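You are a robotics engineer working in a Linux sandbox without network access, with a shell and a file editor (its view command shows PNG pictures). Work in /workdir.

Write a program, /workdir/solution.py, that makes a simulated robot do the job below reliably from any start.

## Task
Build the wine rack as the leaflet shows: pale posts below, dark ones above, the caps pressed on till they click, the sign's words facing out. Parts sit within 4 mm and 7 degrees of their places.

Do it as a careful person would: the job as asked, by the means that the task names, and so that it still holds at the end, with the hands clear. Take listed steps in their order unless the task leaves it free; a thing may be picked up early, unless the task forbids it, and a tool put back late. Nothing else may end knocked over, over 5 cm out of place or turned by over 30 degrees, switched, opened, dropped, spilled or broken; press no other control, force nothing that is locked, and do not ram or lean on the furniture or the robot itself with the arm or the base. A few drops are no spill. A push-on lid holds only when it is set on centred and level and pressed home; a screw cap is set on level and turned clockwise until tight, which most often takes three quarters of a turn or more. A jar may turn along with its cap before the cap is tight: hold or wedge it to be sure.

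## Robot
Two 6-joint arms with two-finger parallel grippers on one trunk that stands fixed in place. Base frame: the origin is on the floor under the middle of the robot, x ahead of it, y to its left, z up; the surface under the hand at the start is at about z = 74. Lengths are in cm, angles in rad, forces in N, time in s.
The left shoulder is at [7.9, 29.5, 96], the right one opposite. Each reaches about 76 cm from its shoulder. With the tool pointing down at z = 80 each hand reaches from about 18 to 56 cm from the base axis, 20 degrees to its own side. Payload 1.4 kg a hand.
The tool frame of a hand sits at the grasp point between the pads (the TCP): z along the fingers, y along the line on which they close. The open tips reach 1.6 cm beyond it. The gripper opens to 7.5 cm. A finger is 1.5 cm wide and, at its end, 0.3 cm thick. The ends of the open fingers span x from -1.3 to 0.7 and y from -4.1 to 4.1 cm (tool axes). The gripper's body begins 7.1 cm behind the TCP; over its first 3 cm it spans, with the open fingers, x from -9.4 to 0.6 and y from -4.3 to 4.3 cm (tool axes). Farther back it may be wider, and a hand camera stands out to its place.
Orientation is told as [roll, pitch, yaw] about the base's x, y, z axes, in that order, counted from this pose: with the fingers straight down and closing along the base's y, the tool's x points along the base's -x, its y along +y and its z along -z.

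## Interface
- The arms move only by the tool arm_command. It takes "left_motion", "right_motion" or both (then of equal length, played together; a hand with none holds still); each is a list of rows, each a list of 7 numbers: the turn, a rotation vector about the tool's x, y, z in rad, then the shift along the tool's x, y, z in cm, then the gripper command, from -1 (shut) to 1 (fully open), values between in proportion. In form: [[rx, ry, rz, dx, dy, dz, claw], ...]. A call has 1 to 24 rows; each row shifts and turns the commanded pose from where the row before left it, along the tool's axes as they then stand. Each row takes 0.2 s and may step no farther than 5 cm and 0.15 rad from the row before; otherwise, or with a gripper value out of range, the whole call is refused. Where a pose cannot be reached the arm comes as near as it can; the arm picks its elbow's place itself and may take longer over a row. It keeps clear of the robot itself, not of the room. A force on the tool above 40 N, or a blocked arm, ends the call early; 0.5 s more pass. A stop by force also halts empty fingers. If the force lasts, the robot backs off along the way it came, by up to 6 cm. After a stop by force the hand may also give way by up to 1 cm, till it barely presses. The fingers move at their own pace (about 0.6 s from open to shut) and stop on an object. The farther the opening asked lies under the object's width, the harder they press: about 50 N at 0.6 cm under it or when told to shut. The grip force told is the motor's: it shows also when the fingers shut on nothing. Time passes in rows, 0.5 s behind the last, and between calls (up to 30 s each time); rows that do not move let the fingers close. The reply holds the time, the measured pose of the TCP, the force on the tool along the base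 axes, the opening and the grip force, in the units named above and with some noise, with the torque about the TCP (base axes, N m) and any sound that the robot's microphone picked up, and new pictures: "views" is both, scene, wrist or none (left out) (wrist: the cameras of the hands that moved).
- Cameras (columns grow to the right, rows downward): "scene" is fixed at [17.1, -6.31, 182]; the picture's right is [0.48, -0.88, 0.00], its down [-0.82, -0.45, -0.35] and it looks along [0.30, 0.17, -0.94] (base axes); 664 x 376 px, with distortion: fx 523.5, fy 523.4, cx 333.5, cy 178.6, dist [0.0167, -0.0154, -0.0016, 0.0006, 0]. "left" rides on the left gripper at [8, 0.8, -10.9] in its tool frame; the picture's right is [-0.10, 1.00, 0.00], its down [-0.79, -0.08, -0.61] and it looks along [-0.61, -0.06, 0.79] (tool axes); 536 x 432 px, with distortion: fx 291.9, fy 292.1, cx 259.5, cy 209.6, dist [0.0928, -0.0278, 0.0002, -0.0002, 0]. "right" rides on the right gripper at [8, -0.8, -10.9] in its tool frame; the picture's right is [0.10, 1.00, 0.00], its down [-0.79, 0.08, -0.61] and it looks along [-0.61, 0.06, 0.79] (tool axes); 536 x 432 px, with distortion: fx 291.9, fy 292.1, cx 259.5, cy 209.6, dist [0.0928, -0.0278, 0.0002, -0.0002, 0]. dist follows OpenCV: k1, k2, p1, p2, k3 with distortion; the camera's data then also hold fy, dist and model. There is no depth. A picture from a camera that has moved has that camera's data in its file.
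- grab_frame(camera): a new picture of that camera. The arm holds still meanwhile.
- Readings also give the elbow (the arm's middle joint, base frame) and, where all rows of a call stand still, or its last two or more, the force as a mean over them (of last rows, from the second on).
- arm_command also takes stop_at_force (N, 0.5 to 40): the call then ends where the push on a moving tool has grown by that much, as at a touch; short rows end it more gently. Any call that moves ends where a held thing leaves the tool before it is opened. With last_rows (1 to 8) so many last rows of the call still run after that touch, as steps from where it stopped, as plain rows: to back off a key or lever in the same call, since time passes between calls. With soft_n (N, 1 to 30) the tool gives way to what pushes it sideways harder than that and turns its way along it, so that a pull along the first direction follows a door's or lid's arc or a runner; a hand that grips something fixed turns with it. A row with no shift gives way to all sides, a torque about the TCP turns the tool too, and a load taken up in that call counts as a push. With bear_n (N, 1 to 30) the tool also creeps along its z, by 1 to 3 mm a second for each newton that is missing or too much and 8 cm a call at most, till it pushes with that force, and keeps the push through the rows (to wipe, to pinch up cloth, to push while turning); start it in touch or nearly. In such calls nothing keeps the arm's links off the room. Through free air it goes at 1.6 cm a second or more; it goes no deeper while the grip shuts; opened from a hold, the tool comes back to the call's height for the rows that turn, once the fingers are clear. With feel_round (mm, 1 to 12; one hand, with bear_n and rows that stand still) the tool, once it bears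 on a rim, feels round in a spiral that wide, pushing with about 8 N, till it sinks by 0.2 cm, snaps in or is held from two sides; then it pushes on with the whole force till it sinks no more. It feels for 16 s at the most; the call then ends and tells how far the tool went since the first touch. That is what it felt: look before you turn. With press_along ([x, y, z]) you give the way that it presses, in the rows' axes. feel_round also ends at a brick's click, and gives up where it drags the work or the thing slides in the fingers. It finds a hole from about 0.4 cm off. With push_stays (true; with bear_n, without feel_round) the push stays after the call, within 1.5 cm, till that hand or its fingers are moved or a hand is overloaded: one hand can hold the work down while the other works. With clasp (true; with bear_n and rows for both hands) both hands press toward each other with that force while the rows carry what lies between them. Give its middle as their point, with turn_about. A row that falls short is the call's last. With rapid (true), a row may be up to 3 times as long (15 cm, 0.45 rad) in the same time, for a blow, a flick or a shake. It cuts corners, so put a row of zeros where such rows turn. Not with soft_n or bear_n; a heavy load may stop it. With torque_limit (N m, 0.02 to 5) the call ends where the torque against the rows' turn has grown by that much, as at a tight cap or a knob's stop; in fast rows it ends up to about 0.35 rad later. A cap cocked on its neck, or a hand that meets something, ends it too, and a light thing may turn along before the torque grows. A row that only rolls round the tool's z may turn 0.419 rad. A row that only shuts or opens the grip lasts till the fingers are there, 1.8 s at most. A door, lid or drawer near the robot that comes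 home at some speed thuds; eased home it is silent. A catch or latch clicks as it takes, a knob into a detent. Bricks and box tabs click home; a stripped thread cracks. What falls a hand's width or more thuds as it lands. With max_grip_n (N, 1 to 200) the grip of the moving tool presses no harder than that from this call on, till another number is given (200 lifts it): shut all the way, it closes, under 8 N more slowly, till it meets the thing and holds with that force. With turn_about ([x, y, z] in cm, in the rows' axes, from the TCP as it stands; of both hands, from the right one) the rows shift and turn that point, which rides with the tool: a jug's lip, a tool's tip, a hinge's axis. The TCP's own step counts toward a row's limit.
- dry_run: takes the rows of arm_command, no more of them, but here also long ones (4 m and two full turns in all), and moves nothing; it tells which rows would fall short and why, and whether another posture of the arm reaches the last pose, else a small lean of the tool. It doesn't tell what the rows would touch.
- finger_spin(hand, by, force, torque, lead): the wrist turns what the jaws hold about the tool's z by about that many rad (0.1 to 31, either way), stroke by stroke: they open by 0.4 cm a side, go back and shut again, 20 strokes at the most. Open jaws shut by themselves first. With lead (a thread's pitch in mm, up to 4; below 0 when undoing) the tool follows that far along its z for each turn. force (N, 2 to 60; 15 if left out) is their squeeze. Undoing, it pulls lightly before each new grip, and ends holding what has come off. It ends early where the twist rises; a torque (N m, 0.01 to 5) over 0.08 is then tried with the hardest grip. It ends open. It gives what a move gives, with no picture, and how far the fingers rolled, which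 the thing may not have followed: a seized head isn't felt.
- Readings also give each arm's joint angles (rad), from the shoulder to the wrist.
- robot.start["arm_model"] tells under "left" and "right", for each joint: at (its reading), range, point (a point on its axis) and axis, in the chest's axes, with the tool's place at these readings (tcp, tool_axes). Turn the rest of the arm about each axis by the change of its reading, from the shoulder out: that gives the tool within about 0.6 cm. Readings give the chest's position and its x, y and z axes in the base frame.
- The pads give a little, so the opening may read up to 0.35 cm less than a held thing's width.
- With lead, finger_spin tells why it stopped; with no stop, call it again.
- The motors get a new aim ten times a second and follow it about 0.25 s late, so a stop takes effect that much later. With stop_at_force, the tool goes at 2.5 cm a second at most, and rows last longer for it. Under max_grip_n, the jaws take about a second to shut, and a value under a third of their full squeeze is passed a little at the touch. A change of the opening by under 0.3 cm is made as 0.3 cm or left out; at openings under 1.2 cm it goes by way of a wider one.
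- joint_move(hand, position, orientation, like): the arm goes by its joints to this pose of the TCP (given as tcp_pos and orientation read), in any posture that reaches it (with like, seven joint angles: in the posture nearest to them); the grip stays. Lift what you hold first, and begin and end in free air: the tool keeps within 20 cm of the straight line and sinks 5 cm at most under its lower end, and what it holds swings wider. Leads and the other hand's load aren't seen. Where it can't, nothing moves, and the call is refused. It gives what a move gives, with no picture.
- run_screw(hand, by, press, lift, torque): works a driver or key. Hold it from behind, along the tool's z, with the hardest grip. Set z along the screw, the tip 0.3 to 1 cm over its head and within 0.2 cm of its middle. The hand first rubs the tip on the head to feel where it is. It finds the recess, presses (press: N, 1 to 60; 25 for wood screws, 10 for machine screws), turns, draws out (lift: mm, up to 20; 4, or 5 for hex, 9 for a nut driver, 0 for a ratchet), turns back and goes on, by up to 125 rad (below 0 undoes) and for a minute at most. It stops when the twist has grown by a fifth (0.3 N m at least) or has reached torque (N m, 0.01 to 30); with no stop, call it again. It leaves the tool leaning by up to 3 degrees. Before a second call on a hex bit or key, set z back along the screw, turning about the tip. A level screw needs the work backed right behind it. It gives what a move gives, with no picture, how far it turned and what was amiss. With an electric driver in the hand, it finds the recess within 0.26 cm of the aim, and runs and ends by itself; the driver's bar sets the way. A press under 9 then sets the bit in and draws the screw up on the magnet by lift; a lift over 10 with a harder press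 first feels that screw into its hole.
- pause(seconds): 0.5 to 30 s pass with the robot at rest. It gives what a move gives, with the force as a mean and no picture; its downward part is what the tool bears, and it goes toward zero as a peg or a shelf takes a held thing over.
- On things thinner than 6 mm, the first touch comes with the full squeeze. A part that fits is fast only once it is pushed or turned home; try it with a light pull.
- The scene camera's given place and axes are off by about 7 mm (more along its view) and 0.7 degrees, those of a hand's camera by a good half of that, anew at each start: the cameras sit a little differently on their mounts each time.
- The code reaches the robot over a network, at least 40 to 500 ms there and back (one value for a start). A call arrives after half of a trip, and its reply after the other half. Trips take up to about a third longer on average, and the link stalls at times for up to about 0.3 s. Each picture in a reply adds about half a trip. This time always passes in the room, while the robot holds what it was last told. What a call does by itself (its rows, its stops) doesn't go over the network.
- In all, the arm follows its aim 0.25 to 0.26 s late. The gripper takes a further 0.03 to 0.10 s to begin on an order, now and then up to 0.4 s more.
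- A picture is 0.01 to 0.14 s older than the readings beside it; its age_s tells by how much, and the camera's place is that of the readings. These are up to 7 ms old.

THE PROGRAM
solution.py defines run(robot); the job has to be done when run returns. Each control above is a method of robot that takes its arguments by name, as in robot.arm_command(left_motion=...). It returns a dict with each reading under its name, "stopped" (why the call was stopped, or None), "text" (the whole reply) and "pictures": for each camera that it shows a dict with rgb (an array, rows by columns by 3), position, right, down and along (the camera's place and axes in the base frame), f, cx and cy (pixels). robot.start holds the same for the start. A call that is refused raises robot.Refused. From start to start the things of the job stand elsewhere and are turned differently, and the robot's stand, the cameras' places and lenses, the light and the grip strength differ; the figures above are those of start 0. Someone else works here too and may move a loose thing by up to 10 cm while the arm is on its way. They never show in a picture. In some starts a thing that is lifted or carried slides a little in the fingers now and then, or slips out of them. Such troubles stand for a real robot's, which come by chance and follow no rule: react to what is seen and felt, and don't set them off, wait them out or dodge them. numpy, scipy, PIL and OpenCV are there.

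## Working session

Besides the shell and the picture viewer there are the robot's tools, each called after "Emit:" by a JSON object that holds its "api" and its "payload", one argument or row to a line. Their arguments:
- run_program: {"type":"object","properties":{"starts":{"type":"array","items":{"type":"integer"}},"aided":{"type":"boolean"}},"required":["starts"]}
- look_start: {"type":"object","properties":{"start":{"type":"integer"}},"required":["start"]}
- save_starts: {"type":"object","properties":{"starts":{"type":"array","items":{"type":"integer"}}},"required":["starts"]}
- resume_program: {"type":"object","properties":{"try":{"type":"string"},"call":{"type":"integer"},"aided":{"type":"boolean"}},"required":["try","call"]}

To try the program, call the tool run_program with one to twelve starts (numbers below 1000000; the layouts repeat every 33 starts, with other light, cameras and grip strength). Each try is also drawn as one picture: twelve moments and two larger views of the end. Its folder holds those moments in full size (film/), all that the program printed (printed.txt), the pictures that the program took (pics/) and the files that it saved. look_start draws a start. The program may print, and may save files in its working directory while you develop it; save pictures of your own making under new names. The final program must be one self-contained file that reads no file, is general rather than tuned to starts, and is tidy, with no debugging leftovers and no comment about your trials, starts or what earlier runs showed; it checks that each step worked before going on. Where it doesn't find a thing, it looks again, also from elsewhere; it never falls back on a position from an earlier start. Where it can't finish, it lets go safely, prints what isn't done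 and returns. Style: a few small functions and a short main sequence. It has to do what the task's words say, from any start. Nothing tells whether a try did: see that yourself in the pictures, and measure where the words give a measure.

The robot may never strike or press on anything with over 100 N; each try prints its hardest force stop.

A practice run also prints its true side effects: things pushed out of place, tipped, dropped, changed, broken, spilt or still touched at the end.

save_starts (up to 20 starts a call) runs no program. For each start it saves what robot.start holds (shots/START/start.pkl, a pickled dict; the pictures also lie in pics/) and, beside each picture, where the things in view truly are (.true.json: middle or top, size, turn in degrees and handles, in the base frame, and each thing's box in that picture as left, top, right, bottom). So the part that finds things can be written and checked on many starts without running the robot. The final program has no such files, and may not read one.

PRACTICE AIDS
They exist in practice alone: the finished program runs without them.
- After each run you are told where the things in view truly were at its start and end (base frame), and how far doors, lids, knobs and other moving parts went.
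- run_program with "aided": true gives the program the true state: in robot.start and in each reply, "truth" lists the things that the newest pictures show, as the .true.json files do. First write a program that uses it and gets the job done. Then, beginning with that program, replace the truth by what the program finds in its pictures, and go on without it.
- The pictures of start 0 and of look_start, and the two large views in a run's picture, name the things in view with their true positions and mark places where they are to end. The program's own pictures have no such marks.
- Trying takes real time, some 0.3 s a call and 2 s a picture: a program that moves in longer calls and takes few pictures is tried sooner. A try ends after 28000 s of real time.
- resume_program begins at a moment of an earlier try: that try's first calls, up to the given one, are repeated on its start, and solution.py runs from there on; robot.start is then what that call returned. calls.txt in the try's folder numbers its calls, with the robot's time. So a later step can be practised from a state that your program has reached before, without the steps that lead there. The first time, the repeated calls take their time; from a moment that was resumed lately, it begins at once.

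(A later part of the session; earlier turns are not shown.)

```bash
cd /workdir; cat src/g_space.py src/h_rig.py
```

```text
# ---------------------------------------------------------------- keeping clear of things


def block(x, y, z, radius=0.0):
    """A box with these ranges and rounded edges: its pose, its half sizes without the rounding, the radius."""
    ranges = np.array([x, y, z], float)
    return shift(*ranges.mean(1)), np.ptp(ranges, axis=1) / 2 - radius, radius


def rod(radius, z, x=0.0, y=0.0):
    return block((x - radius, x + radius), (y - radius, y + radius), z, 0.7 * radius)


CORNERS = list(itertools.product((-SPAN, SPAN), ROWS))
SOLIDS = {"base": [block((-16, 16), (-9.85, 9.85), (0, BOARD)), block((-4, 4), (SLOT - 0.75, SLOT + 0.75), (0, RIM))]
          + [rod(0.4, (0, BOARD + DOWEL), x, y) for x, y in CORNERS],
          "rail": [block((-15.6, 15.6), (-1.1, 1.1), (0, RAIL))],
          "pale post": [rod(1.1, (0, POST)), rod(0.4, (POST, POST + DOWEL))],
          "dark post": [rod(1.1, (0, POST)), rod(0.4, (POST, POST + DOWEL))],
          "cap": [rod(1.1, (0, CAP))],
          "sign": [block((-3.5, 3.5), (-0.3, 0.3), (0, 4.2))],
          "stand": [block((-4.5, 4.5), (-2.05, 2.05), (0, 0.4)), block((-3.75, 3.75), (-0.9, 0.9), (0, 1.45))],
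          "mat": [block((-10.4, 10.4), (-9, 9), (0, MAT))]}
TRUNK = [block((-12, 15), (-42, 42), (60, 90)), block((-14, 3), (-12, 12), (60, 190))]
TOP = block((0, 200), (-200, 200), (0, TABLE))


def room(edges):
    """The table, the wall beside it and the space in which the leaflet leans."""
    front, right, _ = edges
    place, half, _ = block((0, 20), (right + 37, right + 93), (0, 32))
    leaflet = pose((front + 42, 0, TABLE), (0, 0.35, 0)) @ place, half, 0.0
    return [TOP, block((0, 200), (-200, right - 2), (0, 200)), leaflet]


def filling(kind):
    """Spheres (x, y, z, radius) that fill a part."""
    spheres = []
    for T, half, radius in SOLIDS[kind]:
        size = max(0.6, half.min() + radius)
        ends = np.maximum(half + radius - size, 0)
        for point in itertools.product(*(np.linspace(-e, e, int(e / size + 1.5)) for e in ends)):
            spheres.append((*apply(T, point), 1.15 * size))
    return np.array(spheres)


class Space:
    """What stands in the way of an arm."""

    def __init__(self, arm, fixed, parts, spheres=()):
        self.arm = arm
        self.solids = fixed + [(shift(*point), np.zeros(3), radius) for point, radius in spheres]
        self.solids += [(part.world() @ T, half, radius) for part in parts for T, half, radius in SOLIDS[part.kind]]

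    def gaps(self, points, radii=0.0):
        """For each set of spheres, the distance from every solid."""
        cloud, gaps = np.ascontiguousarray(points.reshape(-1, 3).T), []
        for T, half, radius in self.solids:
            over = np.abs(T[:3, :3].T @ cloud - (T[:3, 3] @ T[:3, :3])[:, None]) - half[:, None]
            gap = np.sqrt((np.maximum(over, 0) ** 2).sum(0)) + np.minimum(over.max(0), 0)
            gaps.append((gap.reshape(points.shape[:-1]) - radii).min(-1) - radius)
        return np.stack(gaps, -1)

    def body(self, q):
        """The spheres of the arm and of what it holds."""
        points, radii = self.arm.spheres(q, None if self.arm.load else self.arm.opening)
        load = self.arm.load
        if load is not None:
            spheres = filling(load.kind)
            held = apply(self.arm.true_chain(q)[0] @ load.parent.T @ load.T, spheres[:, :3])
            points, radii = np.concatenate([points, held], -2), np.r_[radii, spheres[:, 3]]
        return points, radii

    def route(self, goal, margin=2.5, count=120):
        """Joint angles through which the arm gets to the goal; near its ends the way may be as tight as they are."""
        arm, rng = self.arm, np.random.default_rng(count)
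        ends = np.array([arm.q, goal])
        end_points, end_gaps = self.body(ends)[0], self.gaps(*self.body(ends))

        def free(q):
            points, radii = self.body(q)
            away = norm(points[:, None] - end_points).max(-1)
            needed = np.minimum(margin, (end_gaps - 0.25 + 0.12 * away[..., None]).min(1))
            return (self.gaps(points, radii) > needed).all(1) & (np.isfinite(arm.strain(q)) | (away.min(1) < 10))

        def passable(a, b):
            sweep = norm(np.diff(self.body(np.linspace(a, b, 5))[0], axis=0)).max(1).sum()
            return free(np.linspace(a, b, int(sweep / 1.5) + 3)).all()
        if passable(*ends):
            return [goal]
        T = arm.true_chain(ends)[0]
        lifts = [shift(0, 0, up) @ T @ shift(z=-back) for up in (0, 4, 9, 15, 22) for back in (0, 5, 10)]
        nodes = [arm.solve(np.array(lifts[1:]), ends)[0].reshape(-1, 6), [arm.parked]]
        for spread in (0.15, 0.3, 0.6):
            along = rng.uniform(-0.25, 1.25, (count, 1)).clip(0, 1)
            nodes.append(arm.q + along * (goal - arm.q) + rng.normal(0, spread, (count, 6)))
        nodes = np.vstack(nodes)
        nodes = np.vstack([ends, nodes[free(nodes)]])
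        costs, passed = norm((nodes[:, None] - nodes) * [1, 1, 0.8, 0.6, 0.5, 0.4]) ** 1.15 + 0.1, set()
        for _ in range(3 * count):
            total, before = dijkstra(costs, indices=1, return_predecessors=True)
            if not np.isfinite(total[0]):
                break
            way = [0]
            while way[-1] != 1:
                way.append(before[way[-1]])
            for a, b in zip(way, way[1:]):
                if (a, b) not in passed and not passable(nodes[a], nodes[b]):
                    costs[a, b] = costs[b, a] = np.inf
                    break
                passed.add((a, b))
            else:
                return list(nodes[way[1:]])
        if margin > 1.3:
            return self.route(goal, margin - 0.7, 2 * count)
        raise Trouble(f"the {arm.side} arm finds no free way")
# ---------------------------------------------------------------- moving and looking


class Rig:
    """The robot with all that is known of it and of the table."""

    def __init__(self, robot):
        self.robot, self.scene = robot, Scene()
        self.arms = [Arm(side, robot.start) for side in ("left", "right")]
        for arm in self.arms:
            self.scene.doubt(arm, ARM_DOUBT)
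            self.scene.doubt(arm.camera, [0.3] * 3 + [0.006] * 3)
        self.fixed = [block((15, 200), (-200, 200), (0, TABLE + 15))]  # till the table has been seen
        self.edges, self.base, self.missing, self.steps = None, Part("base", np.eye(4)), [], []
        self.reply, self.sounds, self.seen, self.posts = robot.start, "", [], {}

    def other(self, arm):
        return self.arms[arm is self.arms[0]]

    def space(self, arm):
        """All that is in an arm's way now, with room for the parts that got lost."""
        other = self.other(arm)
        parts = [part for part in self.scene.parts if part is not arm.load]
        unknown = [rod(11, (0, TABLE + part.shape.points[:, 2].max()), *part.T[:2, 3]) for part in self.missing if part.T[0, 3]]
        return Space(arm, TRUNK + self.fixed + unknown, parts, other.coarse(other.q))

    def workspace(self, arm, without=None, parts=None):
        """What is in an arm's way while it works on a part, the other arm being parked."""
        other = self.other(arm)
        parts = [part for part in parts or self.scene.parts if part not in (arm.load, without)]
        return Space(arm, TRUNK + self.fixed[:2], parts, other.coarse(other.parked)[::2])

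    def take(self, reply):
        self.reply = reply
        for arm in self.arms:
            before = arm.q
            arm.read(reply)
            if np.abs(arm.q - before).max() > 5e-4:
                self.scene.drift(arm, norm(arm.q - before))

    def play(self, paths, rest=1, **options):
        """Leads arms through lists of joint angles, and lets them rest for some rows."""
        plans = {arm: arm.rows(path) for arm, path in paths.items()}
        count, self.sounds = max(len(rows) for rows, _ in plans.values()) + rest, ""
        motions = {arm.side + "_motion": (rows + [[0.0] * 6 + rows[-1][6:]] * count)[:count]
                   for arm, (rows, _) in plans.items()}
        for first in range(0, count, 24):
            reply = self.robot.arm_command(**{hand: rows[first:first + 24] for hand, rows in motions.items()}, **options)
            self.take(reply)
            self.sounds += " ".join(line for line in reply["text"].splitlines() if line.startswith("heard"))
            short = "out of reach" in reply["text"] and "a pose was out of reach"
            for arm, path in paths.items():
                arm.aim = arm.q if reply["stopped"] or short else path[-1]
            if reply["stopped"] or short:
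                raise Trouble(reply["stopped"] or short)
        return reply

    def move(self, arm, q, opening=None):
        """Goes to these joint angles around all that is in the way; the fingers open first or close last."""
        arm.opening = max(arm.opening, opening or 0.0)
        way = self.space(arm).route(q)
        log("move", arm.side, len(way), arm.true_chain(q)[0][:3, 3])  # dev
        self.play({arm: arm.led([stop for stop in way for _ in range(2)])})
        miss = twist(inv(arm.world()) @ arm.true_chain(q)[0])
        if norm(miss[:3]) > 3 or norm(miss[3:]) > 0.12:
            arm.aim = arm.q
            raise Trouble(f"the {arm.side} arm did not get where it was sent")
        if opening is not None and opening < arm.opening:
            self.set_fingers(opening, arm)

    def follow(self, arm, path, learn=0.0):
        """Goes through joint angles close by; in free air it can learn how far the joints trail."""
        self.play({arm: arm.led(path)})
        arm.bias = np.clip(arm.bias + learn * (path[-1] - arm.q), -0.03, 0.03)
        log("   ", arm.side[0], len(path), "miss", arm.world()[:3, 3] - arm.true_chain(path[-1])[0][:3, 3], np.degrees(arm.q - path[-1]), arm.sense.astype(int), np.degrees(arm.bias) if learn else arm.force)  # dev

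    def glide(self, arm, *poses, pace=1.2, learn=0.0):
        """Takes the tool straight from pose to pose."""
        path = []
        for start, end in zip((arm.world(), *poses), poses):
            step = twist(inv(start) @ end)
            count = int(max(norm(step[:3]) / pace, norm(step[3:]) / 0.06)) + 1
            path += [start @ pose(*np.split(step * (i + 1) / count, 2)) for i in range(count)]
        self.follow(arm, arm.reach(path), learn)

    def hover(self, arm, T, points, within):
        """Comes down to a pose till these points of its load are in place, all joints sliding as they will below it."""
        for learn in (1.0, 0.7, 0.5, 0.5):
            back, q = arm.reach([shift(z=0.5) @ T, T])
            back -= 0.6 * FRICTION * np.sign(q - back + 3e-4 * arm.sense)
            self.follow(arm, [back, back, (back + q) / 2, q], learn)
            if norm((apply(arm.world() @ inv(T), points) - points) * [1, 1, 0.2]).max() < within:
                break

    def press(self, arm, force):
        """Pushes straight down for a moment."""
        lead = arm.yielding(arm.q, [0, 0, -force])
        self.play({arm: [arm.aim + part * lead for part in (0.4, 0.7, 1, 1, 1, 1, 0.6, 0.3, 0)]})

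    def withdraw(self, arm, up=0.0, back=0.0):
        """Takes the tool up and back along its fingers, as far as it reaches with ease."""
        steps = [shift(z=t * up) @ arm.world() @ shift(z=-t * back) for t in np.linspace(0, 1, int(max(up, back) / 1.3) + 2)[1:]]
        q, reached = arm.solve(np.array(steps), arm.q)
        path = list(q[np.logical_and.accumulate(reached & np.isfinite(arm.strain(q)))])
        if path:
            self.follow(arm, path)

    def relax(self, *arms):
        """Takes the strain out of the joints."""
        self.play({arm: [arm.q + arm.bias] for arm in arms}, rest=0)

    def set_fingers(self, opening, *arms):
        for arm in arms:
            arm.opening = opening
        self.play({arm: [arm.aim] for arm in arms}, rest=1)

    def shoot(self, *arms):
        """A reply with the pictures of these hands."""
        return self.play({arm: [arm.aim] for arm in arms}, rest=0, views="wrist")

    def views(self, reply):
        return [View(arm, reply, self.other(arm)) for arm in self.arms if arm.side in reply["pictures"]]

    def look(self, *arms, ignore=()):
        """Takes pictures and fits the estimate to them."""
        self.seen = self.views(self.shoot(*arms))
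        tally = self.scene.fit(self.seen, ignore)
        snap(self, tally)  # dev
        return tally
```

```bash
cd /workdir; cat src/d_vision.py src/e_scene.py src/f_find.py
```

```text
# ---------------------------------------------------------------- pictures

# A colour is log(red/green), log(blue/green) and log(green), against the table's. For each surface:
# its paint, mean and spread, and how the first number goes with the third and the second with the first.
COLOURS = [(WOOD, (0.24, -0.38, -0.45), (0.04, 0.055, 0.35), (-0.08, -2.2)),
           (WOOD, (0.16, -0.28, -0.30), (0.03, 0.045, 0.30), (-0.10, -1.8)),
           (DARK, (0.31, -0.24, -1.10), (0.07, 0.045, 0.30), (-0.16, -1.2)),
           (DARK, (0.40, -0.31, -1.60), (0.10, 0.100, 0.40), (-0.20, -0.8)),
           (DARK, (0.58, -0.80, -2.20), (0.17, 0.350, 0.40), (-0.30, -0.2)),
           (BRASS, (0.28, -1.20, -0.60), (0.05, 0.250, 0.35), (-0.07, -5.0)),
           (BRASS, (0.42, -1.20, -1.20), (0.08, 0.300, 0.50), (-0.35, -0.2)),
           (BLUE, (-0.18, 0.19, -1.12), (0.04, 0.040, 0.30), (-0.05, -0.5)),
           (BLACK, (0.00, 0.00, -1.30), (0.04, 0.060, 0.35), (-0.05, -1.2)),
           (GREY, (0.00, 0.00, 0.00), (0.02, 0.025, 0.27), (-0.06, -1.3)),
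           (OTHER, (0.09, -0.10, -0.10), (0.03, 0.045, 0.28), (-0.07, -1.2)),
           (OTHER, (0.06, -0.13, -0.10), (0.02, 0.025, 0.25), (-0.05, -1.0)),
           (OTHER, (-0.19, -0.05, -0.15), (0.03, 0.040, 0.30), (0.10, 1.5))]
LOW, STEP, BINS = np.array([-0.4, -2.2, -3.0]), np.array([0.015, 0.025, 0.15]), np.array([94, 104, 27])


def colour_table():
    """The chance of each paint for every colour."""
    cells = LOW + STEP * np.indices(BINS).reshape(3, -1).T
    table = np.zeros((7, len(cells)), np.float32)
    for paint, mean, spread, slopes in COLOURS:
        off = cells - mean
        off[:, :2] -= off[:, [2, 0]] * slopes
        table[paint] += (1 + ((off / spread) ** 2).sum(1) / 4) ** -3.5 / np.prod(spread)
    return table / table.sum(0)


PAINTS = colour_table()


def log_colours(rgb):
    r, g, b = cv2.split(cv2.log(cv2.GaussianBlur(rgb.astype(np.float32), (0, 0), 0.8) + 2))
    return cv2.merge([r - g, b - g, g])


class Camera(Frame):
    """A hand's camera: its mount on the tool, its lens and its colour cast."""

    def __init__(self, arm, picture):
        axes = np.c_[picture["right"], picture["down"], picture["along"]]
        super().__init__(inv(arm.reading) @ pose(picture["position"], Rot.from_matrix(axes).as_rotvec()), arm)
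        self.size = picture["rgb"].shape[1::-1]
        self.focus, self.centre = np.array([picture["f"], picture["fy"]]), np.array([picture["cx"], picture["cy"]])
        K = np.vstack([np.c_[np.diag(self.focus), self.centre], [0, 0, 1]])
        self.lens = cv2.initUndistortRectifyMap(K, np.array(picture["dist"]), None, K, self.size, cv2.CV_32FC1)
        inside = cv2.remap(np.ones(self.size[::-1], np.uint8), *self.lens, cv2.INTER_NEAREST)
        self.outside = cv2.erode(inside, np.ones((5, 5)), borderValue=0) == 0
        self.white = None

    def balance(self, pictures):
        """Takes the table's colour as white: what is bright and has the hue of the grey gripper."""
        samples = []
        for picture in pictures:
            colours = log_colours(picture["rgb"])
            grey = colours[-60:-10, 180:350].mean((0, 1))
            colours = colours[:200:3, ::3].reshape(-1, 3)
            samples.append(colours[(norm(colours[:, :2] - grey[:2]) < 0.15) & (colours[:, 2] > grey[2] + 0.6)])
        self.white = np.median(np.vstack(samples), 0)

    def fingertip(self, pictures):
        """The pixel of the shut fingers' tip: the top of what stays dark in all pictures."""
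        green = [cv2.GaussianBlur(cv2.remap(p["rgb"][..., 1], *self.lens, cv2.INTER_LINEAR), (0, 0), 0.7)
                 for p in pictures]
        dark = cv2.connectedComponents((np.max(green, 0) < 0.7 * np.exp(self.white[2])).astype(np.uint8))[1]
        fingers = dark[:, 200:320] == dark[380, 260]
        top = fingers.any(1).argmax()
        return np.array([200 + np.flatnonzero(fingers[top + 2]).mean(), top - 0.5])

    def project(self, T, points):
        """Pixels and depths of points, for the camera standing at T."""
        local = apply(inv(T), points)
        return local[..., :2] / np.maximum(local[..., 2:], 0.1) * self.focus + self.centre, local[..., 2]


def sample(image, pixels):
    pixels = np.clip(pixels, -1e4, 1e4).astype(np.float32)
    return cv2.remap(image, pixels, None, cv2.INTER_LINEAR, borderMode=cv2.BORDER_REPLICATE)


class View:
    """One picture without its distortion, with the chance of each paint and what the arms hide."""

    def __init__(self, owner, reply, other):
        camera, picture = owner.camera, reply["pictures"][owner.side]
        self.camera, self.reply, self.T = camera, reply, camera.world()
        self.rgb = cv2.remap(picture["rgb"].astype(np.float32), *camera.lens, cv2.INTER_CUBIC,
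                             borderMode=cv2.BORDER_REPLICATE).clip(0, 255)
        cell = np.clip((log_colours(self.rgb) - camera.white - LOW) / STEP + 0.5, 0, BINS - 1).astype(int)
        self.paint = PAINTS.take(cell @ [BINS[1] * BINS[2], BINS[2], 1], 1)
        self.blind = camera.outside.astype(np.uint8)
        for arm in (owner, other):
            for piece in gripper_pieces(arm.gap):
                pixels, depth = camera.project(self.T, apply(arm.world(), piece))
                if depth.min() > 1:
                    cv2.fillConvexPoly(self.blind, cv2.convexHull(pixels.astype(np.int32)), 1)
        for point, radius in zip(*other.spheres(other.q, limbs_only=True)):
            pixel, depth = camera.project(self.T, point)
            if depth > radius + 1:
                cv2.circle(self.blind, pixel.astype(int).tolist(), int(1.2 * radius * camera.focus[0] / depth), 1, -1)
        self.blind = self.taken = cv2.dilate(self.blind, np.ones((7, 7)))

    def outline(self, parts):
        """Points on the parts' outlines that should show as a change of colour."""
        T, size, pieces = self.camera.world(), np.array(self.camera.size), []
        for n, part in enumerate(parts):
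            shape, W = part.shape, part.world()
            pixels, depth = self.camera.project(T, apply(W, shape.points))
            low, high = (f.reduceat(np.c_[pixels, depth], shape.ends[:-1]) for f in (np.minimum, np.maximum))
            away = apply(W, shape.middles) - T[:3, 3]
            shown = (low[:, 2] > 2) & (high[:, :2] > 0).all(1) & (low[:, :2] < size).all(1) & ~part.covered()
            shown &= ~shape.level | (unit(away)[:, 2] < -0.3)
            for i in np.flatnonzero(shown):
                span = slice(shape.ends[i], shape.ends[i + 1])
                hull = cv2.convexHull(pixels[span].astype(np.float32), returnPoints=False)[:, 0]
                pieces.append((norm(away[i] * [1, 1, 1.3]) + shape.behind[i], n, shape.paints[i],
                               np.c_[pixels[span], shape.points[span]][np.r_[hull, hull[0]]]))
        if not pieces:
            return None
        distances, owners, paints, rings = zip(*sorted(pieces, key=lambda piece: -piece[0]))
        drawn = np.full(size[::-1], -1, np.int32)
        for i, ring in enumerate(rings):
            cv2.fillConvexPoly(drawn, np.round(ring[:-1, :2] * 16).astype(np.int32), i, 8, 4)
        self.taken = self.blind | (drawn >= np.sum(np.array(distances) > BACKDROP))
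        first, along = np.vstack([r[:-1] for r in rings]), np.vstack([np.diff(r, axis=0) for r in rings])
        length = np.clip(norm(along[:, :2]), 1e-6, 400)
        reached = np.cumsum(length)
        marks = np.arange(1, reached[-1], 4.0)
        edge = np.searchsorted(reached, marks)
        points = first[edge, 2:] + along[edge, 2:] * (1 - (reached[edge] - marks) / length[edge])[:, None]
        normals = unit(along[edge, :2])[:, ::-1] * [1, -1]
        piece = np.repeat(np.arange(len(rings)), [len(r) - 1 for r in rings])[edge]
        owner, paints = np.array(owners)[piece], np.array(paints + (GREY,))
        worlds = np.array([part.world() for part in parts])
        pixels = self.camera.project(T, apply(worlds[owner], points[:, None])[:, 0])[0]

        def at(image, offset):
            x, y = np.clip(np.round(pixels + offset * normals), 0, size - 1).astype(int).T
            return image[y, x]
        paint, beyond = paints[piece], paints[at(drawn, 2)]
        keep = (at(drawn, -1.5) == piece) & (at(drawn, 2) < piece) & (at(self.blind, 0) == 0)
        keep &= (beyond != paint) & (paints[at(drawn, 3.5)] != paint)
        return Edges(self, parts, owner[keep], points[keep], normals[keep], paint[keep], beyond[keep])


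class Edges:
    """Outline points of one view, and where along its normal each one is seen."""

    def __init__(self, view, parts, owner, points, normals, paint, beyond):
        self.view, self.parts, self.owner, self.points = view, parts, owner, points
        self.normals, self.paint, self.beyond = normals, paint, beyond
        self.seen, self.good, self.reach = None, None, None

    def place(self):
        """The points' pixels, and how far these move along the normals with a motion of the part."""
        camera = self.view.camera
        T, worlds = camera.world(), np.array([part.world() for part in self.parts])
        X = apply(worlds[self.owner], self.points[:, None])[:, 0]
        pixels, depth = camera.project(T, X)
        push = np.c_[self.normals * camera.focus, -(self.normals * (pixels - camera.centre)).sum(1)]
        push = push / depth[:, None] @ T[:3, :3].T
        return pixels, np.c_[push, np.cross(X, push)]

    def search(self, reach):
        """Finds the step from each point's paint to another, within so many pixels."""
        view, pixels, rows = self.view, self.place()[0], np.arange(len(reach))

        def line(offsets):
            return pixels[:, None] + self.normals[:, None] * offsets[..., None]
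        offsets = np.arange(-int(reach.max()) - 3, int(reach.max()) + 4.0)
        chance = np.zeros((len(rows), len(offsets)))
        for paint in np.unique(self.paint):
            chance[self.paint == paint] = sample(view.paint[paint], line(offsets)[self.paint == paint])
        hidden = sample(view.blind, line(offsets))
        mean = ndimage.uniform_filter1d(chance, 3)
        step, offsets = (mean[:, 1:-5] - mean[:, 5:-1]) * (hidden[:, 3:-3] == 0), offsets[3:-3]
        share = np.abs(offsets) / reach[:, None]
        best = (step * np.exp(-0.5 * share ** 2) * (share <= 1)).argmax(1)
        fine = np.arange(-3, 3.1, 0.5)
        across = line(offsets[best, None] + fine)
        colours = sum(sample(view.rgb, across + self.normals[:, None, ::-1] * [s, -s]) for s in (-1, 0, 1)) / 3
        change = colours[:, -2:].mean(1) - colours[:, :2].mean(1)
        slope = np.einsum("nkc,nc->nk", colours[:, 2:] - colours[:, :-2], unit(change)).clip(0)
        slope = (slope - 0.4 * slope.max(1, keepdims=True)).clip(0) + 1e-6
        self.seen = line((offsets[best] + slope @ fine[1:-1] / slope.sum(1))[:, None])[:, 0]
        self.good, self.reach = (step[rows, best] > 0.3) & (share[rows, best] <= 1) & (norm(change) > 12), reach

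    def misses(self):
        pixels, slopes = self.place()
        return ((pixels - self.seen) * self.normals).sum(1), slopes
# ---------------------------------------------------------------- the estimate of arms, cameras and parts

RESTING = np.array([1, 1, 0.03, 0.002, 0.002, 0.05])  # doubt about a part on the table, for 1 cm
MODEL_DOUBT = np.diag([0.015] * 3 + [0.001] * 3) ** 2  # what one picture cannot tell of a part


class Scene:
    """A Kalman filter over the arms' errors, the cameras' mounts and the poses of all parts."""

    def __init__(self):
        self.slots, self.cov, self.parts = {}, np.zeros((0, 0)), []

    def doubt(self, node, spread):
        """Forgets how well a thing is known, and takes this spread instead."""
        if node not in self.slots:
            self.slots[node] = slice(len(self.cov), len(self.cov) + len(spread))
            self.cov = np.pad(self.cov, (0, len(spread)))
        own = self.slots[node]
        self.cov[own], self.cov[:, own] = 0, 0
        self.loosen(node, spread)

    def loosen(self, node, spread):
        own = self.slots[node]
        self.cov[own, own] += np.diag(np.square(spread))

    def drift(self, arm, moved):
        """An arm has moved by so many rad: the part of its error that depends on the posture fades."""
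        kept = np.exp(-moved / 0.8 - 0.1)
        fade = np.ones(len(self.cov))
        fade[self.slots[arm]][DRIFT] = kept
        self.cov *= np.outer(fade, fade)
        arm.errors[DRIFT] *= kept
        fresh = np.zeros(len(ARM_DOUBT))
        fresh[DRIFT] = ARM_DOUBT[DRIFT] * np.sqrt(1 - kept ** 2)
        self.loosen(arm, fresh)

    def slopes(self, node):
        """How a thing moves with each number of the estimate."""
        J = np.zeros((6, len(self.cov)))
        while node is not None:
            J[:, self.slots[node]] = node.slopes()
            node = node.parent
        return J

    def links(self, edges):
        """For each part in a view: its points, and how it moves against the camera."""
        camera = self.slopes(edges.view.camera)
        return [(edges.parts[n], edges.owner == n, self.slopes(edges.parts[n]) - camera)
                for n in np.unique(edges.owner)]

    def spread(self, edges):
        """By how many pixels each outline point may be off."""
        slopes, variance = edges.place()[1], np.zeros(len(edges.owner))
        for _, own, J in self.links(edges):
            variance[own] = ((slopes[own] @ (J @ self.cov @ J.T)) * slopes[own]).sum(1)
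        return np.sqrt(variance)

    def equations(self, matches, tolerance, ignore):
        H, b = np.zeros_like(self.cov), np.zeros(len(self.cov))
        for edges in matches:
            miss, slopes = edges.misses()
            scale = np.maximum(0.6, edges.reach * tolerance)
            weight = edges.good / (1 + (miss / scale) ** 2) ** 2 / (1.5 * scale) ** 2
            for part, own, J in self.links(edges):
                if part not in ignore:
                    weighted, frame = slopes[own].T * weight[own], part.slopes()
                    A = weighted @ slopes[own]
                    damp = J.T @ inv(np.eye(6) + A @ frame @ MODEL_DOUBT @ frame.T)
                    H, b = H + damp @ A @ J, b + damp @ weighted @ miss[own]
        return H, b

    def snapshot(self):
        return {node: node.state() for node in self.slots}, self.cov.copy()

    def restore(self, snapshot, step=None):
        states, self.cov = snapshot[0], snapshot[1].copy()
        for node, own in self.slots.items():
            node.restore(states[node], np.zeros(own.stop - own.start) if step is None else step[own])

    def measure(self, J, miss, spread):
        """Takes in a measurement that the estimate misses by so much."""
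        gain = self.cov @ J.T @ inv(J @ self.cov @ J.T + np.diag(np.square(spread)))
        self.restore(self.snapshot(), -gain @ miss)
        self.cov -= gain @ J @ self.cov

    def measure_mount(self, camera, pixel):
        """Sets a camera's mount by the pixel at which it sees the shut fingers' tip."""
        def tip(step):
            return camera.project(camera.T @ pose(step[:3], step[3:]), FINGERTIP)[0]
        J = np.zeros((2, len(self.cov)))
        J[:, self.slots[camera]] = np.transpose([(tip(e * 1e-3) - tip(-e * 1e-3)) / 2e-3 for e in np.eye(6)])
        if norm(tip(np.zeros(6)) - pixel) < 30:
            self.measure(J, tip(np.zeros(6)) - pixel, [1.0, 1.2])

    def fit(self, views, ignore=()):
        """Moves the estimate till the outlines lie on the pictures' edges.

        Gives for each part how many outline points should show, and how many of them do."""
        before, step, gain, tally = self.snapshot(), np.zeros(len(self.cov)), np.eye(len(self.cov)), {}
        for shrink in 0.45 ** np.arange(5):
            matches = [view.outline(self.parts) for view in views]
            matches = [edges for edges in matches if edges is not None and len(edges.owner)]
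            for edges in matches:
                edges.search(np.maximum(3, shrink * np.minimum(3 * self.spread(edges) + 2, 60)))
            for tolerance in (0.7, 0.35, 0.2):
                H, b = self.equations(matches, tolerance, ignore)
                gain = inv(np.eye(len(H)) + self.cov @ H)
                step = gain @ self.cov @ (H @ step - b)
                self.restore(before, step)
            if all(edges.reach.max() <= 4 for edges in matches):
                break
        self.cov = gain @ self.cov
        self.cov = (self.cov + self.cov.T) / 2
        for edges in matches:
            edges.view.T, edges.view.edges = edges.view.camera.world(), edges
            hit = edges.good & (np.abs(edges.misses()[0]) < 1.5)
            for part, own, _ in self.links(edges):
                tally[part] = tally.get(part, 0) + np.array([own.sum(), hit[own].sum()])
        return tally
# ---------------------------------------------------------------- finding parts in a plan of the table

CELL = 0.4
PLAN = np.stack(np.meshgrid(np.arange(8, 84, CELL), np.arange(-64, 84, CELL), indexing="ij"), -1)


def plan_view(views, paint, height):
    """From -1 to 1: how much the views agree that there is this paint at this height over the table."""
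    points = np.dstack([PLAN, np.full(PLAN.shape[:2], TABLE + height)])
    total, weights = 0, 1e-2
    for view in views:
        pixels, depth = view.camera.project(view.T, points)
        weight = (sample(view.taken, pixels) == 0) * (depth > 5) * (35 / norm(points - view.T[:3, 3])) ** 4
        total, weights = total + weight * (2 * sample(view.paint[paint], pixels) - 1), weights + weight
    return (total / weights).astype(np.float32)


# For each kind: its paint, the heights at which that shows, its half length and half width.
LOOKS = {"base": (DARK, [BOARD], 16, 9.85), "mat": (BLUE, [MAT], 10.4, 9), "rail": (WOOD, [0, 1.4], 15.6, 1.1),
         "pale post": (WOOD, [1.5, 3.5, 5.5, 7.5], 0.8, 0.8), "dark post": (DARK, [1.5, 3.5, 5.5, 7.5], 0.8, 0.8),
         "cap": (BRASS, [0.5, 1.6], 0.8, 0.8), "stand": (WOOD, [0.4], 4.5, 2.05), "sign": (BLACK, [2.2, 4.0], 3.2, 0.4)}


def footprint(points, T, half, margin=0.0):
    """How much of each cell lies within a rectangle."""
    local = (points - T[:2, 3]) @ T[:2, :2]
    return np.clip((np.add(half, margin) - np.abs(local)) / CELL + 0.5, 0, 1).prod(-1)


def table_edges(views):
    """The table's front edge (x) and its right and left edges (y)."""
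    other = plan_view(views, OTHER, 0) - plan_view(views, GREY, 0)
    xs, ys = PLAN[:, 0, 0], PLAN[0, :, 1]
    front = xs[np.cumsum(other[:, np.abs(ys - 10) < 45].mean(1) + 0.1)[xs < 35].argmax()]
    across = np.cumsum(other[(xs > front + 3) & (xs < front + 35)].mean(0))
    return front, ys[across[ys < -30].argmax()], ys[np.where(ys > 40, across, np.inf).argmin()]


def candidates(views, kind, taken, edges):
    """Places at which the pictures look like a part of this kind, the likeliest first."""
    paint, heights, *half = LOOKS[kind]
    plan = np.mean([plan_view(views, paint, h) for h in heights], 0)
    for part in taken:
        plan -= (plan + 1) * footprint(PLAN, part.world(), LOOKS[part.kind][2:], 0.5)
    reach = np.arange(-int((norm(half) + 2) / CELL), int((norm(half) + 2) / CELL) + 1) * CELL
    cells = np.stack(np.meshgrid(reach, reach, indexing="ij"), -1)
    yaws, scores = np.arange(0, np.pi, 0.8 / half[0]) if half[0] > 1 else [0.0], []
    for yaw in yaws:
        inner, near, far = (footprint(cells, flat(0, 0, 0, yaw), half, margin) for margin in (0, 0.6, 1.4))
        kernel = 0.6 * inner / inner.sum() - 0.4 * (far - near) / (far - near).sum()
        scores.append(cv2.filter2D(plan, -1, kernel.astype(np.float32), borderType=cv2.BORDER_CONSTANT))
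    score, turn = np.max(scores, 0), np.argmax(scores, 0)
    score[(PLAN[..., 0] < edges[0]) | (PLAN[..., 1] < edges[1]) | (PLAN[..., 1] > edges[2])] = -1
    while True:
        best = np.unravel_index(score.argmax(), score.shape)
        T = flat(*PLAN[best], TABLE, yaws[turn[best]])
        yield score[best], T
        score[footprint(PLAN, T, 2 * np.array(half)) > 0] = -1
```

```bash
cd /workdir; cat src/i_survey.py src/j_plan.py
```

```text
# ---------------------------------------------------------------- taking stock

KIT = {"mat": 1, "rail": 6, "pale post": 4, "dark post": 4, "cap": 4, "stand": 1, "sign": 1}
# Where the left and the right hand look from: x, y, z, yaw and lean in degrees.
TOUR = [((34, 20, 98, -15, 5), (27, -28, 98, 10, -10)), ((38, 16, 98, -60, 15), (40, -32, 98, 0, 20)),
        ((29, 32, 99, -30, -8), (44, -28, 98, 50, 5)), ((30, 46, 98, 0, -5), (28, -6, 98, 15, -8)),
        ((40, 46, 98, 0, 20), (38, -2, 98, 60, 15)), ((42, 38, 98, 75, 10), (40, -14, 98, -45, 10))]


def share(tally, part):
    """How much of a part's outline was seen where it should be."""
    expected, hits = tally.get(part, (0, 0))
    return hits / (expected + 4)


def is_seen(tally, part):
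    return share(tally, part) > (0.25 if part.kind == "sign" else 0.42)


def fit_each(rig, views):
    """Fits earlier pictures one by one, each with the arms as they then stood."""
    now, tally = rig.reply, {}
    for view in views:
        rig.take(view.reply)
        for part, counts in rig.scene.fit([view]).items():
            tally[part] = tally.get(part, 0) + counts
    rig.take(now)
    return tally


def set_down(rig, part, T, doubt):
    """Enters a part as standing loose at this pose."""
    part.parent, part.T = None, T
    rig.scene.doubt(part, doubt * RESTING)
    if part not in rig.scene.parts:
        rig.scene.parts.append(part)


def mislay(rig, part):
    """Enters a part as lost, with the place where it last was."""
    part.parent, part.T = None, part.world()
    rig.scene.parts.remove(part)
    rig.missing.append(part)


def ground(rig, T):
    """The pose raised onto the mat, if it is over it."""
    mats = [part for part in rig.scene.parts if part.kind == "mat" and footprint(T[:2, 3], part.T, LOOKS["mat"][2:]) > 0]
    return shift(z=TABLE + MAT * len(mats) - T[2, 3]) @ T


def find_base(rig, views):
    """Finds the base, which way round it lies, and by it the first estimate of the arms' errors."""
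    scene, T = rig.scene, next(candidates(views, "base", [], (0, -99, 99)))[1]
    set_down(rig, rig.base, T, 2.0)
    corners = apply(T, SHAPES["base"].middles)
    views = sorted(views, key=lambda view: sample(view.blind, view.camera.project(view.T, corners[None])[0]).mean())
    before, trials = scene.snapshot(), []
    for turn in (0, np.pi):
        scene.restore(before)
        rig.base.T = T @ flat(0, 0, 0, turn)
        fit_each(rig, views)
        trials.append((share(fit_each(rig, views), rig.base), scene.snapshot()))
    best, state = max(trials, key=lambda trial: trial[0])
    log("base", [round(t[0], 2) for t in trials])  # dev
    scene.restore(state)
    scene.cov *= 4
    fit_each(rig, views)
    return best > 0.5


def places(rig, views, kind, refused):
    """Poses at which a part of this kind may stand, the likeliest first."""
    for seat in (seat for seat in sum(rig.steps, []) if seat.kind == kind and not seat.part and not refused):
        if any(norm(part.T[:2, 3] - seat.pose()[:2, 3]) < 1.5 and part.T[2, 3] < seat.pose()[2, 3] + 9 for part in rig.missing):
            yield seat.pose()
    if kind == "sign":
        for stand in (part for part in rig.scene.parts if part.kind == "stand" and not refused):
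            yield stand.T @ flat(0, 0, 0.4, np.pi * (stand.T[0, 1] < 0))
    taken = [part for part in rig.scene.parts if part.kind not in ("mat", "stand") and part.parent is None]
    for score, T in candidates(views, kind, taken + refused, rig.edges):
        if score < 0.22:
            return
        yield T if kind == "mat" else ground(rig, T @ flat(0, 0, 0, np.pi * (T[0, 1] < 0)))


def find_missing(rig, views):
    """Looks in these pictures for the parts whose places are not known."""
    refused = {kind: [] for kind in KIT}
    for _ in range(4):
        tried = []
        for kind in KIT:
            wanted = [part for part in rig.missing if part.kind == kind]
            for part, T in zip(wanted, places(rig, views, kind, refused[kind])):
                set_down(rig, part, T, 0.5)
                tried.append(part)
        tally = fit_each(rig, views) if tried else {}
        log("found", [(p.kind, p.T[:2, 3].round(0).tolist(), round(share(tally, p), 2)) for p in tried])  # dev
        for part in tried:
            if is_seen(tally, part):
                rig.missing.remove(part)
            else:
                rig.scene.parts.remove(part)
                refused[part.kind].append(Part(part.kind, part.T))


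def tour(rig):
    replies = []
    rig.set_fingers(0.0, *rig.arms)
    for stop in TOUR:
        for arm, (x, y, z, yaw, lean) in zip(rig.arms, stop):
            rig.move(arm, arm.solve(pointing((x, y, z), *np.radians([yaw, lean])))[0])
        replies.append(rig.shoot(*rig.arms))
    return replies


def take_stock(rig, replies):
    views = []
    for arm in rig.arms:
        pictures = [reply["pictures"][arm.side] for reply in replies]
        arm.camera.balance(pictures)
        rig.scene.measure_mount(arm.camera, arm.camera.fingertip(pictures))
    for reply in replies:
        rig.take(reply)
        views += rig.views(reply)
    if not find_base(rig, views):
        raise Trouble("the base is not to be seen")
    rig.edges = table_edges(views)
    rig.fixed = room(rig.edges)
    rig.missing = [Part(kind, np.eye(4)) for kind, count in KIT.items() for _ in range(count)]
    find_missing(rig, views)
# ---------------------------------------------------------------- choosing grasps and viewpoints

BACK = 4.5  # from how far back the fingers come in


def grasp(x, height, depth, lean, yaw=0.0):
    """The tool's pose on a part, the pads meeting it so far beyond the TCP."""
    return pointing((x, 0, height), yaw, np.radians(lean)) @ shift(z=-depth)


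class Handling:
    """How a kind of part is held: its width, its grasps with their costs, its symmetry, and how deep it goes on."""

    def __init__(self, width, grasps, symmetry, depth, rolls=(0,)):
        self.width, self.opening, self.depth = width, width + 1.6, depth
        self.grasps, self.costs = (np.array(column) for column in zip(*grasps))
        self.turns = np.array([flat(0, 0, 0, 2 * np.pi * i / symmetry) for i in range(symmetry)])
        tilts = [pose((0, 0, 1.4 + 1.6 * abs(np.sin(a))), (a, 0, 0)) @ shift(z=-1.4) for a in np.radians(rolls)]
        self.ways = np.array([turn @ tilt for turn in self.turns for tilt in tilts])
        self.way_costs = np.tile(np.abs(rolls) / 6, symmetry)


POSTS = Handling(2.2, [(grasp(0, 5.6, 0, lean), abs(lean - 30) / 40) for lean in (-25, 15, 30, 40, 50, 58)], 18, DOWEL - RAIL)
HANDLING = {
    "dowel": Handling(0.8, [(grasp(0, BOARD + 2.1, 0, lean), abs(lean - 20) / 40) for lean in (0, 20, 35, 48)], 18, 0),
    "pale post": POSTS, "dark post": POSTS,
    "cap": Handling(2.2, [(grasp(0, 1.45, 0.8, lean), abs(lean) / 40) for lean in (-22, 0, 15, 28, 38, 45)], 18, DOWEL - RAIL),
    "rail": Handling(2.2, [(grasp(x, 2.0, 0.3, lean), (x != LANDS[0]) + abs(lean - 15) / 40)
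                           for x in (0, *LANDS) for lean in (0, 15, 28, 40)], 2, DOWEL, (0, 8, -8, 16, -16, 24, -24, 32, -32)),
    "sign": Handling(0.6, [(grasp(x, 3.1, 0.3, lean, yaw), abs(x) / 4 + abs(lean - 15) / 40)
                           for x in (-1.6, 0, 1.6) for lean in (-15, 0, 15, 28, 38) for yaw in (0, np.pi)], 1, RIM - BOARD)}


def stances(space, kind, poses, rise, grasps=None):
    """For each grasp and each pose of a part: what it costs to come in, hold it and raise it, and the joint angles."""
    arm, handling = space.arm, HANDLING[kind]
    T = poses @ (handling.grasps if grasps is None else grasps)[:, None]
    q, reached = arm.solve(T)
    costs, held = np.full(reached.shape, np.inf), q[reached]
    if reached.any():
        T = T[reached]
        near, fits = arm.solve(np.array([T, shift(z=rise) @ T, T @ shift(z=-BACK)]), held)
        gaps = space.gaps(*arm.spheres(near, handling.opening))
        fits &= gaps.min(-1) > 0.1
        costs[reached] = np.where(fits, arm.strain(near) + 2 * np.exp(-gaps.clip(0) / 0.8).sum(-1), np.inf).max(0)
    return costs, q


class Grips:
    """For each arm and grasp, the best way to hold a part at one place."""

    def __init__(self, rig, part, T, picking, among=None):
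        handling = HANDLING[part.kind]
        self.ways = handling.ways if picking else handling.turns
        found = [stances(rig.workspace(arm, part, among), part.kind, T @ self.ways, 3.5 if picking else handling.depth + 1.2)
                 for arm in rig.arms]
        costs, self.angles = (np.array(column) for column in zip(*found))
        costs = costs + (handling.way_costs if picking else 0) + handling.costs[:, None] / 2
        self.cost, self.best = costs.min(-1), costs.argmin(-1)

    def of(self, choice):
        """The turn of the part's frame and the joint angles for one arm and grasp."""
        return self.ways[self.best[choice]], self.angles[choice][self.best[choice]]


def free_spots(rig, part, reserved=()):
    """Poses on the table at which a part would stand well clear of all else."""
    if part.kind == "sign":
        return [stand.T @ flat(0, 0, 0.4, yaw) for stand in rig.scene.parts if stand.kind == "stand" for yaw in (0, np.pi)]
    front, right, left = rig.edges
    yaws = np.radians([90, 60, 120, 0]) if part.kind == "rail" else [0.0]
    spots = np.array([flat(x, y, TABLE, yaw) for x in np.arange(front + 3.5, 56, 3.5) for y in np.arange(-45, 56, 4) for yaw in yaws])
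    spheres = filling(part.kind)
    points = apply(spots, spheres[:, :3])
    others = [other for other in rig.scene.parts if other is not part] + list(reserved)
    clear = Space(None, rig.fixed[1:], others).gaps(points, spheres[:, 3]).min(-1) > 2.5
    clear &= Space(None, [], [rig.base, *reserved]).gaps(points, spheres[:, 3]).min(-1) > (2.5 if part.kind == "rail" else 5.5)
    inside = (points[..., 0] > front + 3) & (points[..., 1] > right + 5) & (points[..., 1] < left - 3)
    return list(spots[clear & inside.all(1)])


def thinned(spots, toward, count):
    """The spots nearest to a place that are not right beside each other."""
    kept = []
    for spot in sorted(spots, key=lambda T: norm(T[:2, 3] - toward)):
        if all(norm(spot[:2, 3] - T[:2, 3]) + 8 * abs(wrap(heading(spot) - heading(T))) > 5 for T in kept):
            kept.append(spot)
    return kept[:count]


def viewpoint(rig, arm, points, across=None, unlike=()):
    """Joint angles from which an arm's camera sees these points, if asked at a right angle to a direction."""
    other, middle = rig.other(arm), points.mean(0)
    options = np.array(list(itertools.product(np.radians(np.arange(-150, 151, 15)), np.radians([12, 25, 37, 50, 68]),
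                                              (22, 29, 36, 44), (-0.4, 0, 0.4))))
    T = np.array([flat(*middle, yaw) @ pose(turn=(0, up, 0)) @ shift(-far) @ pose(turn=(0, -up, 0)) @
                  pointing((0, 0, 0), aside, 1.27 - up) @ shift(*-arm.camera.T[:3, 3]) for yaw, up, far, aside in options])
    q, reached = arm.solve(T)
    reached &= np.isfinite(arm.strain(q))
    q, options, eyes = q[reached], options[reached], T[reached] @ arm.camera.T
    spheres, load = arm.spheres(q, 0.0), [other.load] if other.load else []
    clear = Space(arm, TRUNK, []).gaps(*spheres).min(-1) > 1.5
    clear &= Space(arm, rig.fixed, rig.scene.parts).gaps(*spheres).min(-1) > 3.5
    room = Space(arm, [], load, other.coarse(other.q)).gaps(*spheres).min(-1)
    x, y = np.moveaxis(arm.camera.project(eyes, points)[0] - arm.camera.centre, -1, 0)
    shown = (np.abs(x) < 235) & (y > -185) & (y < np.clip(np.abs(x) - 90, -50, 100))
    rays = eyes[:, None, :3, 3] - points
    rays = points[:, None] + rays[:, :, None] * np.linspace(4.5 / norm(rays), 0.9, 16, axis=-1)[..., None]
    sight = Space(arm, [], rig.scene.parts, other.coarse(other.q))
    shown &= sight.gaps(rays).min(-1) > 0.3
    costs = 6 * (~shown).mean(1) + np.abs(x.mean(1)) / 200 + options[:, 2] / 12 + arm.strain(q) + 0.4 * norm(q - arm.q)
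    costs += 1.5 * np.maximum(0, 9 - room)
    clear &= room > 3
    if across is not None:
        costs += 2.5 * np.abs(np.cos(options[:, 0] - across)) + 2 * np.abs(options[:, 1] - 0.65)
    for T in unlike:
        costs += 5 * np.exp(-norm(unit(eyes[:, :3, 3] - middle) - unit(T[:3, 3] - middle)) / 0.5)
    if not clear.any():
        return arm.parked
    best = np.where(clear, costs, np.inf).argmin()
    log("viewpoint", arm.side, np.degrees(options[best, :2]), options[best, 2], shown[best])  # dev
    return q[best]
```

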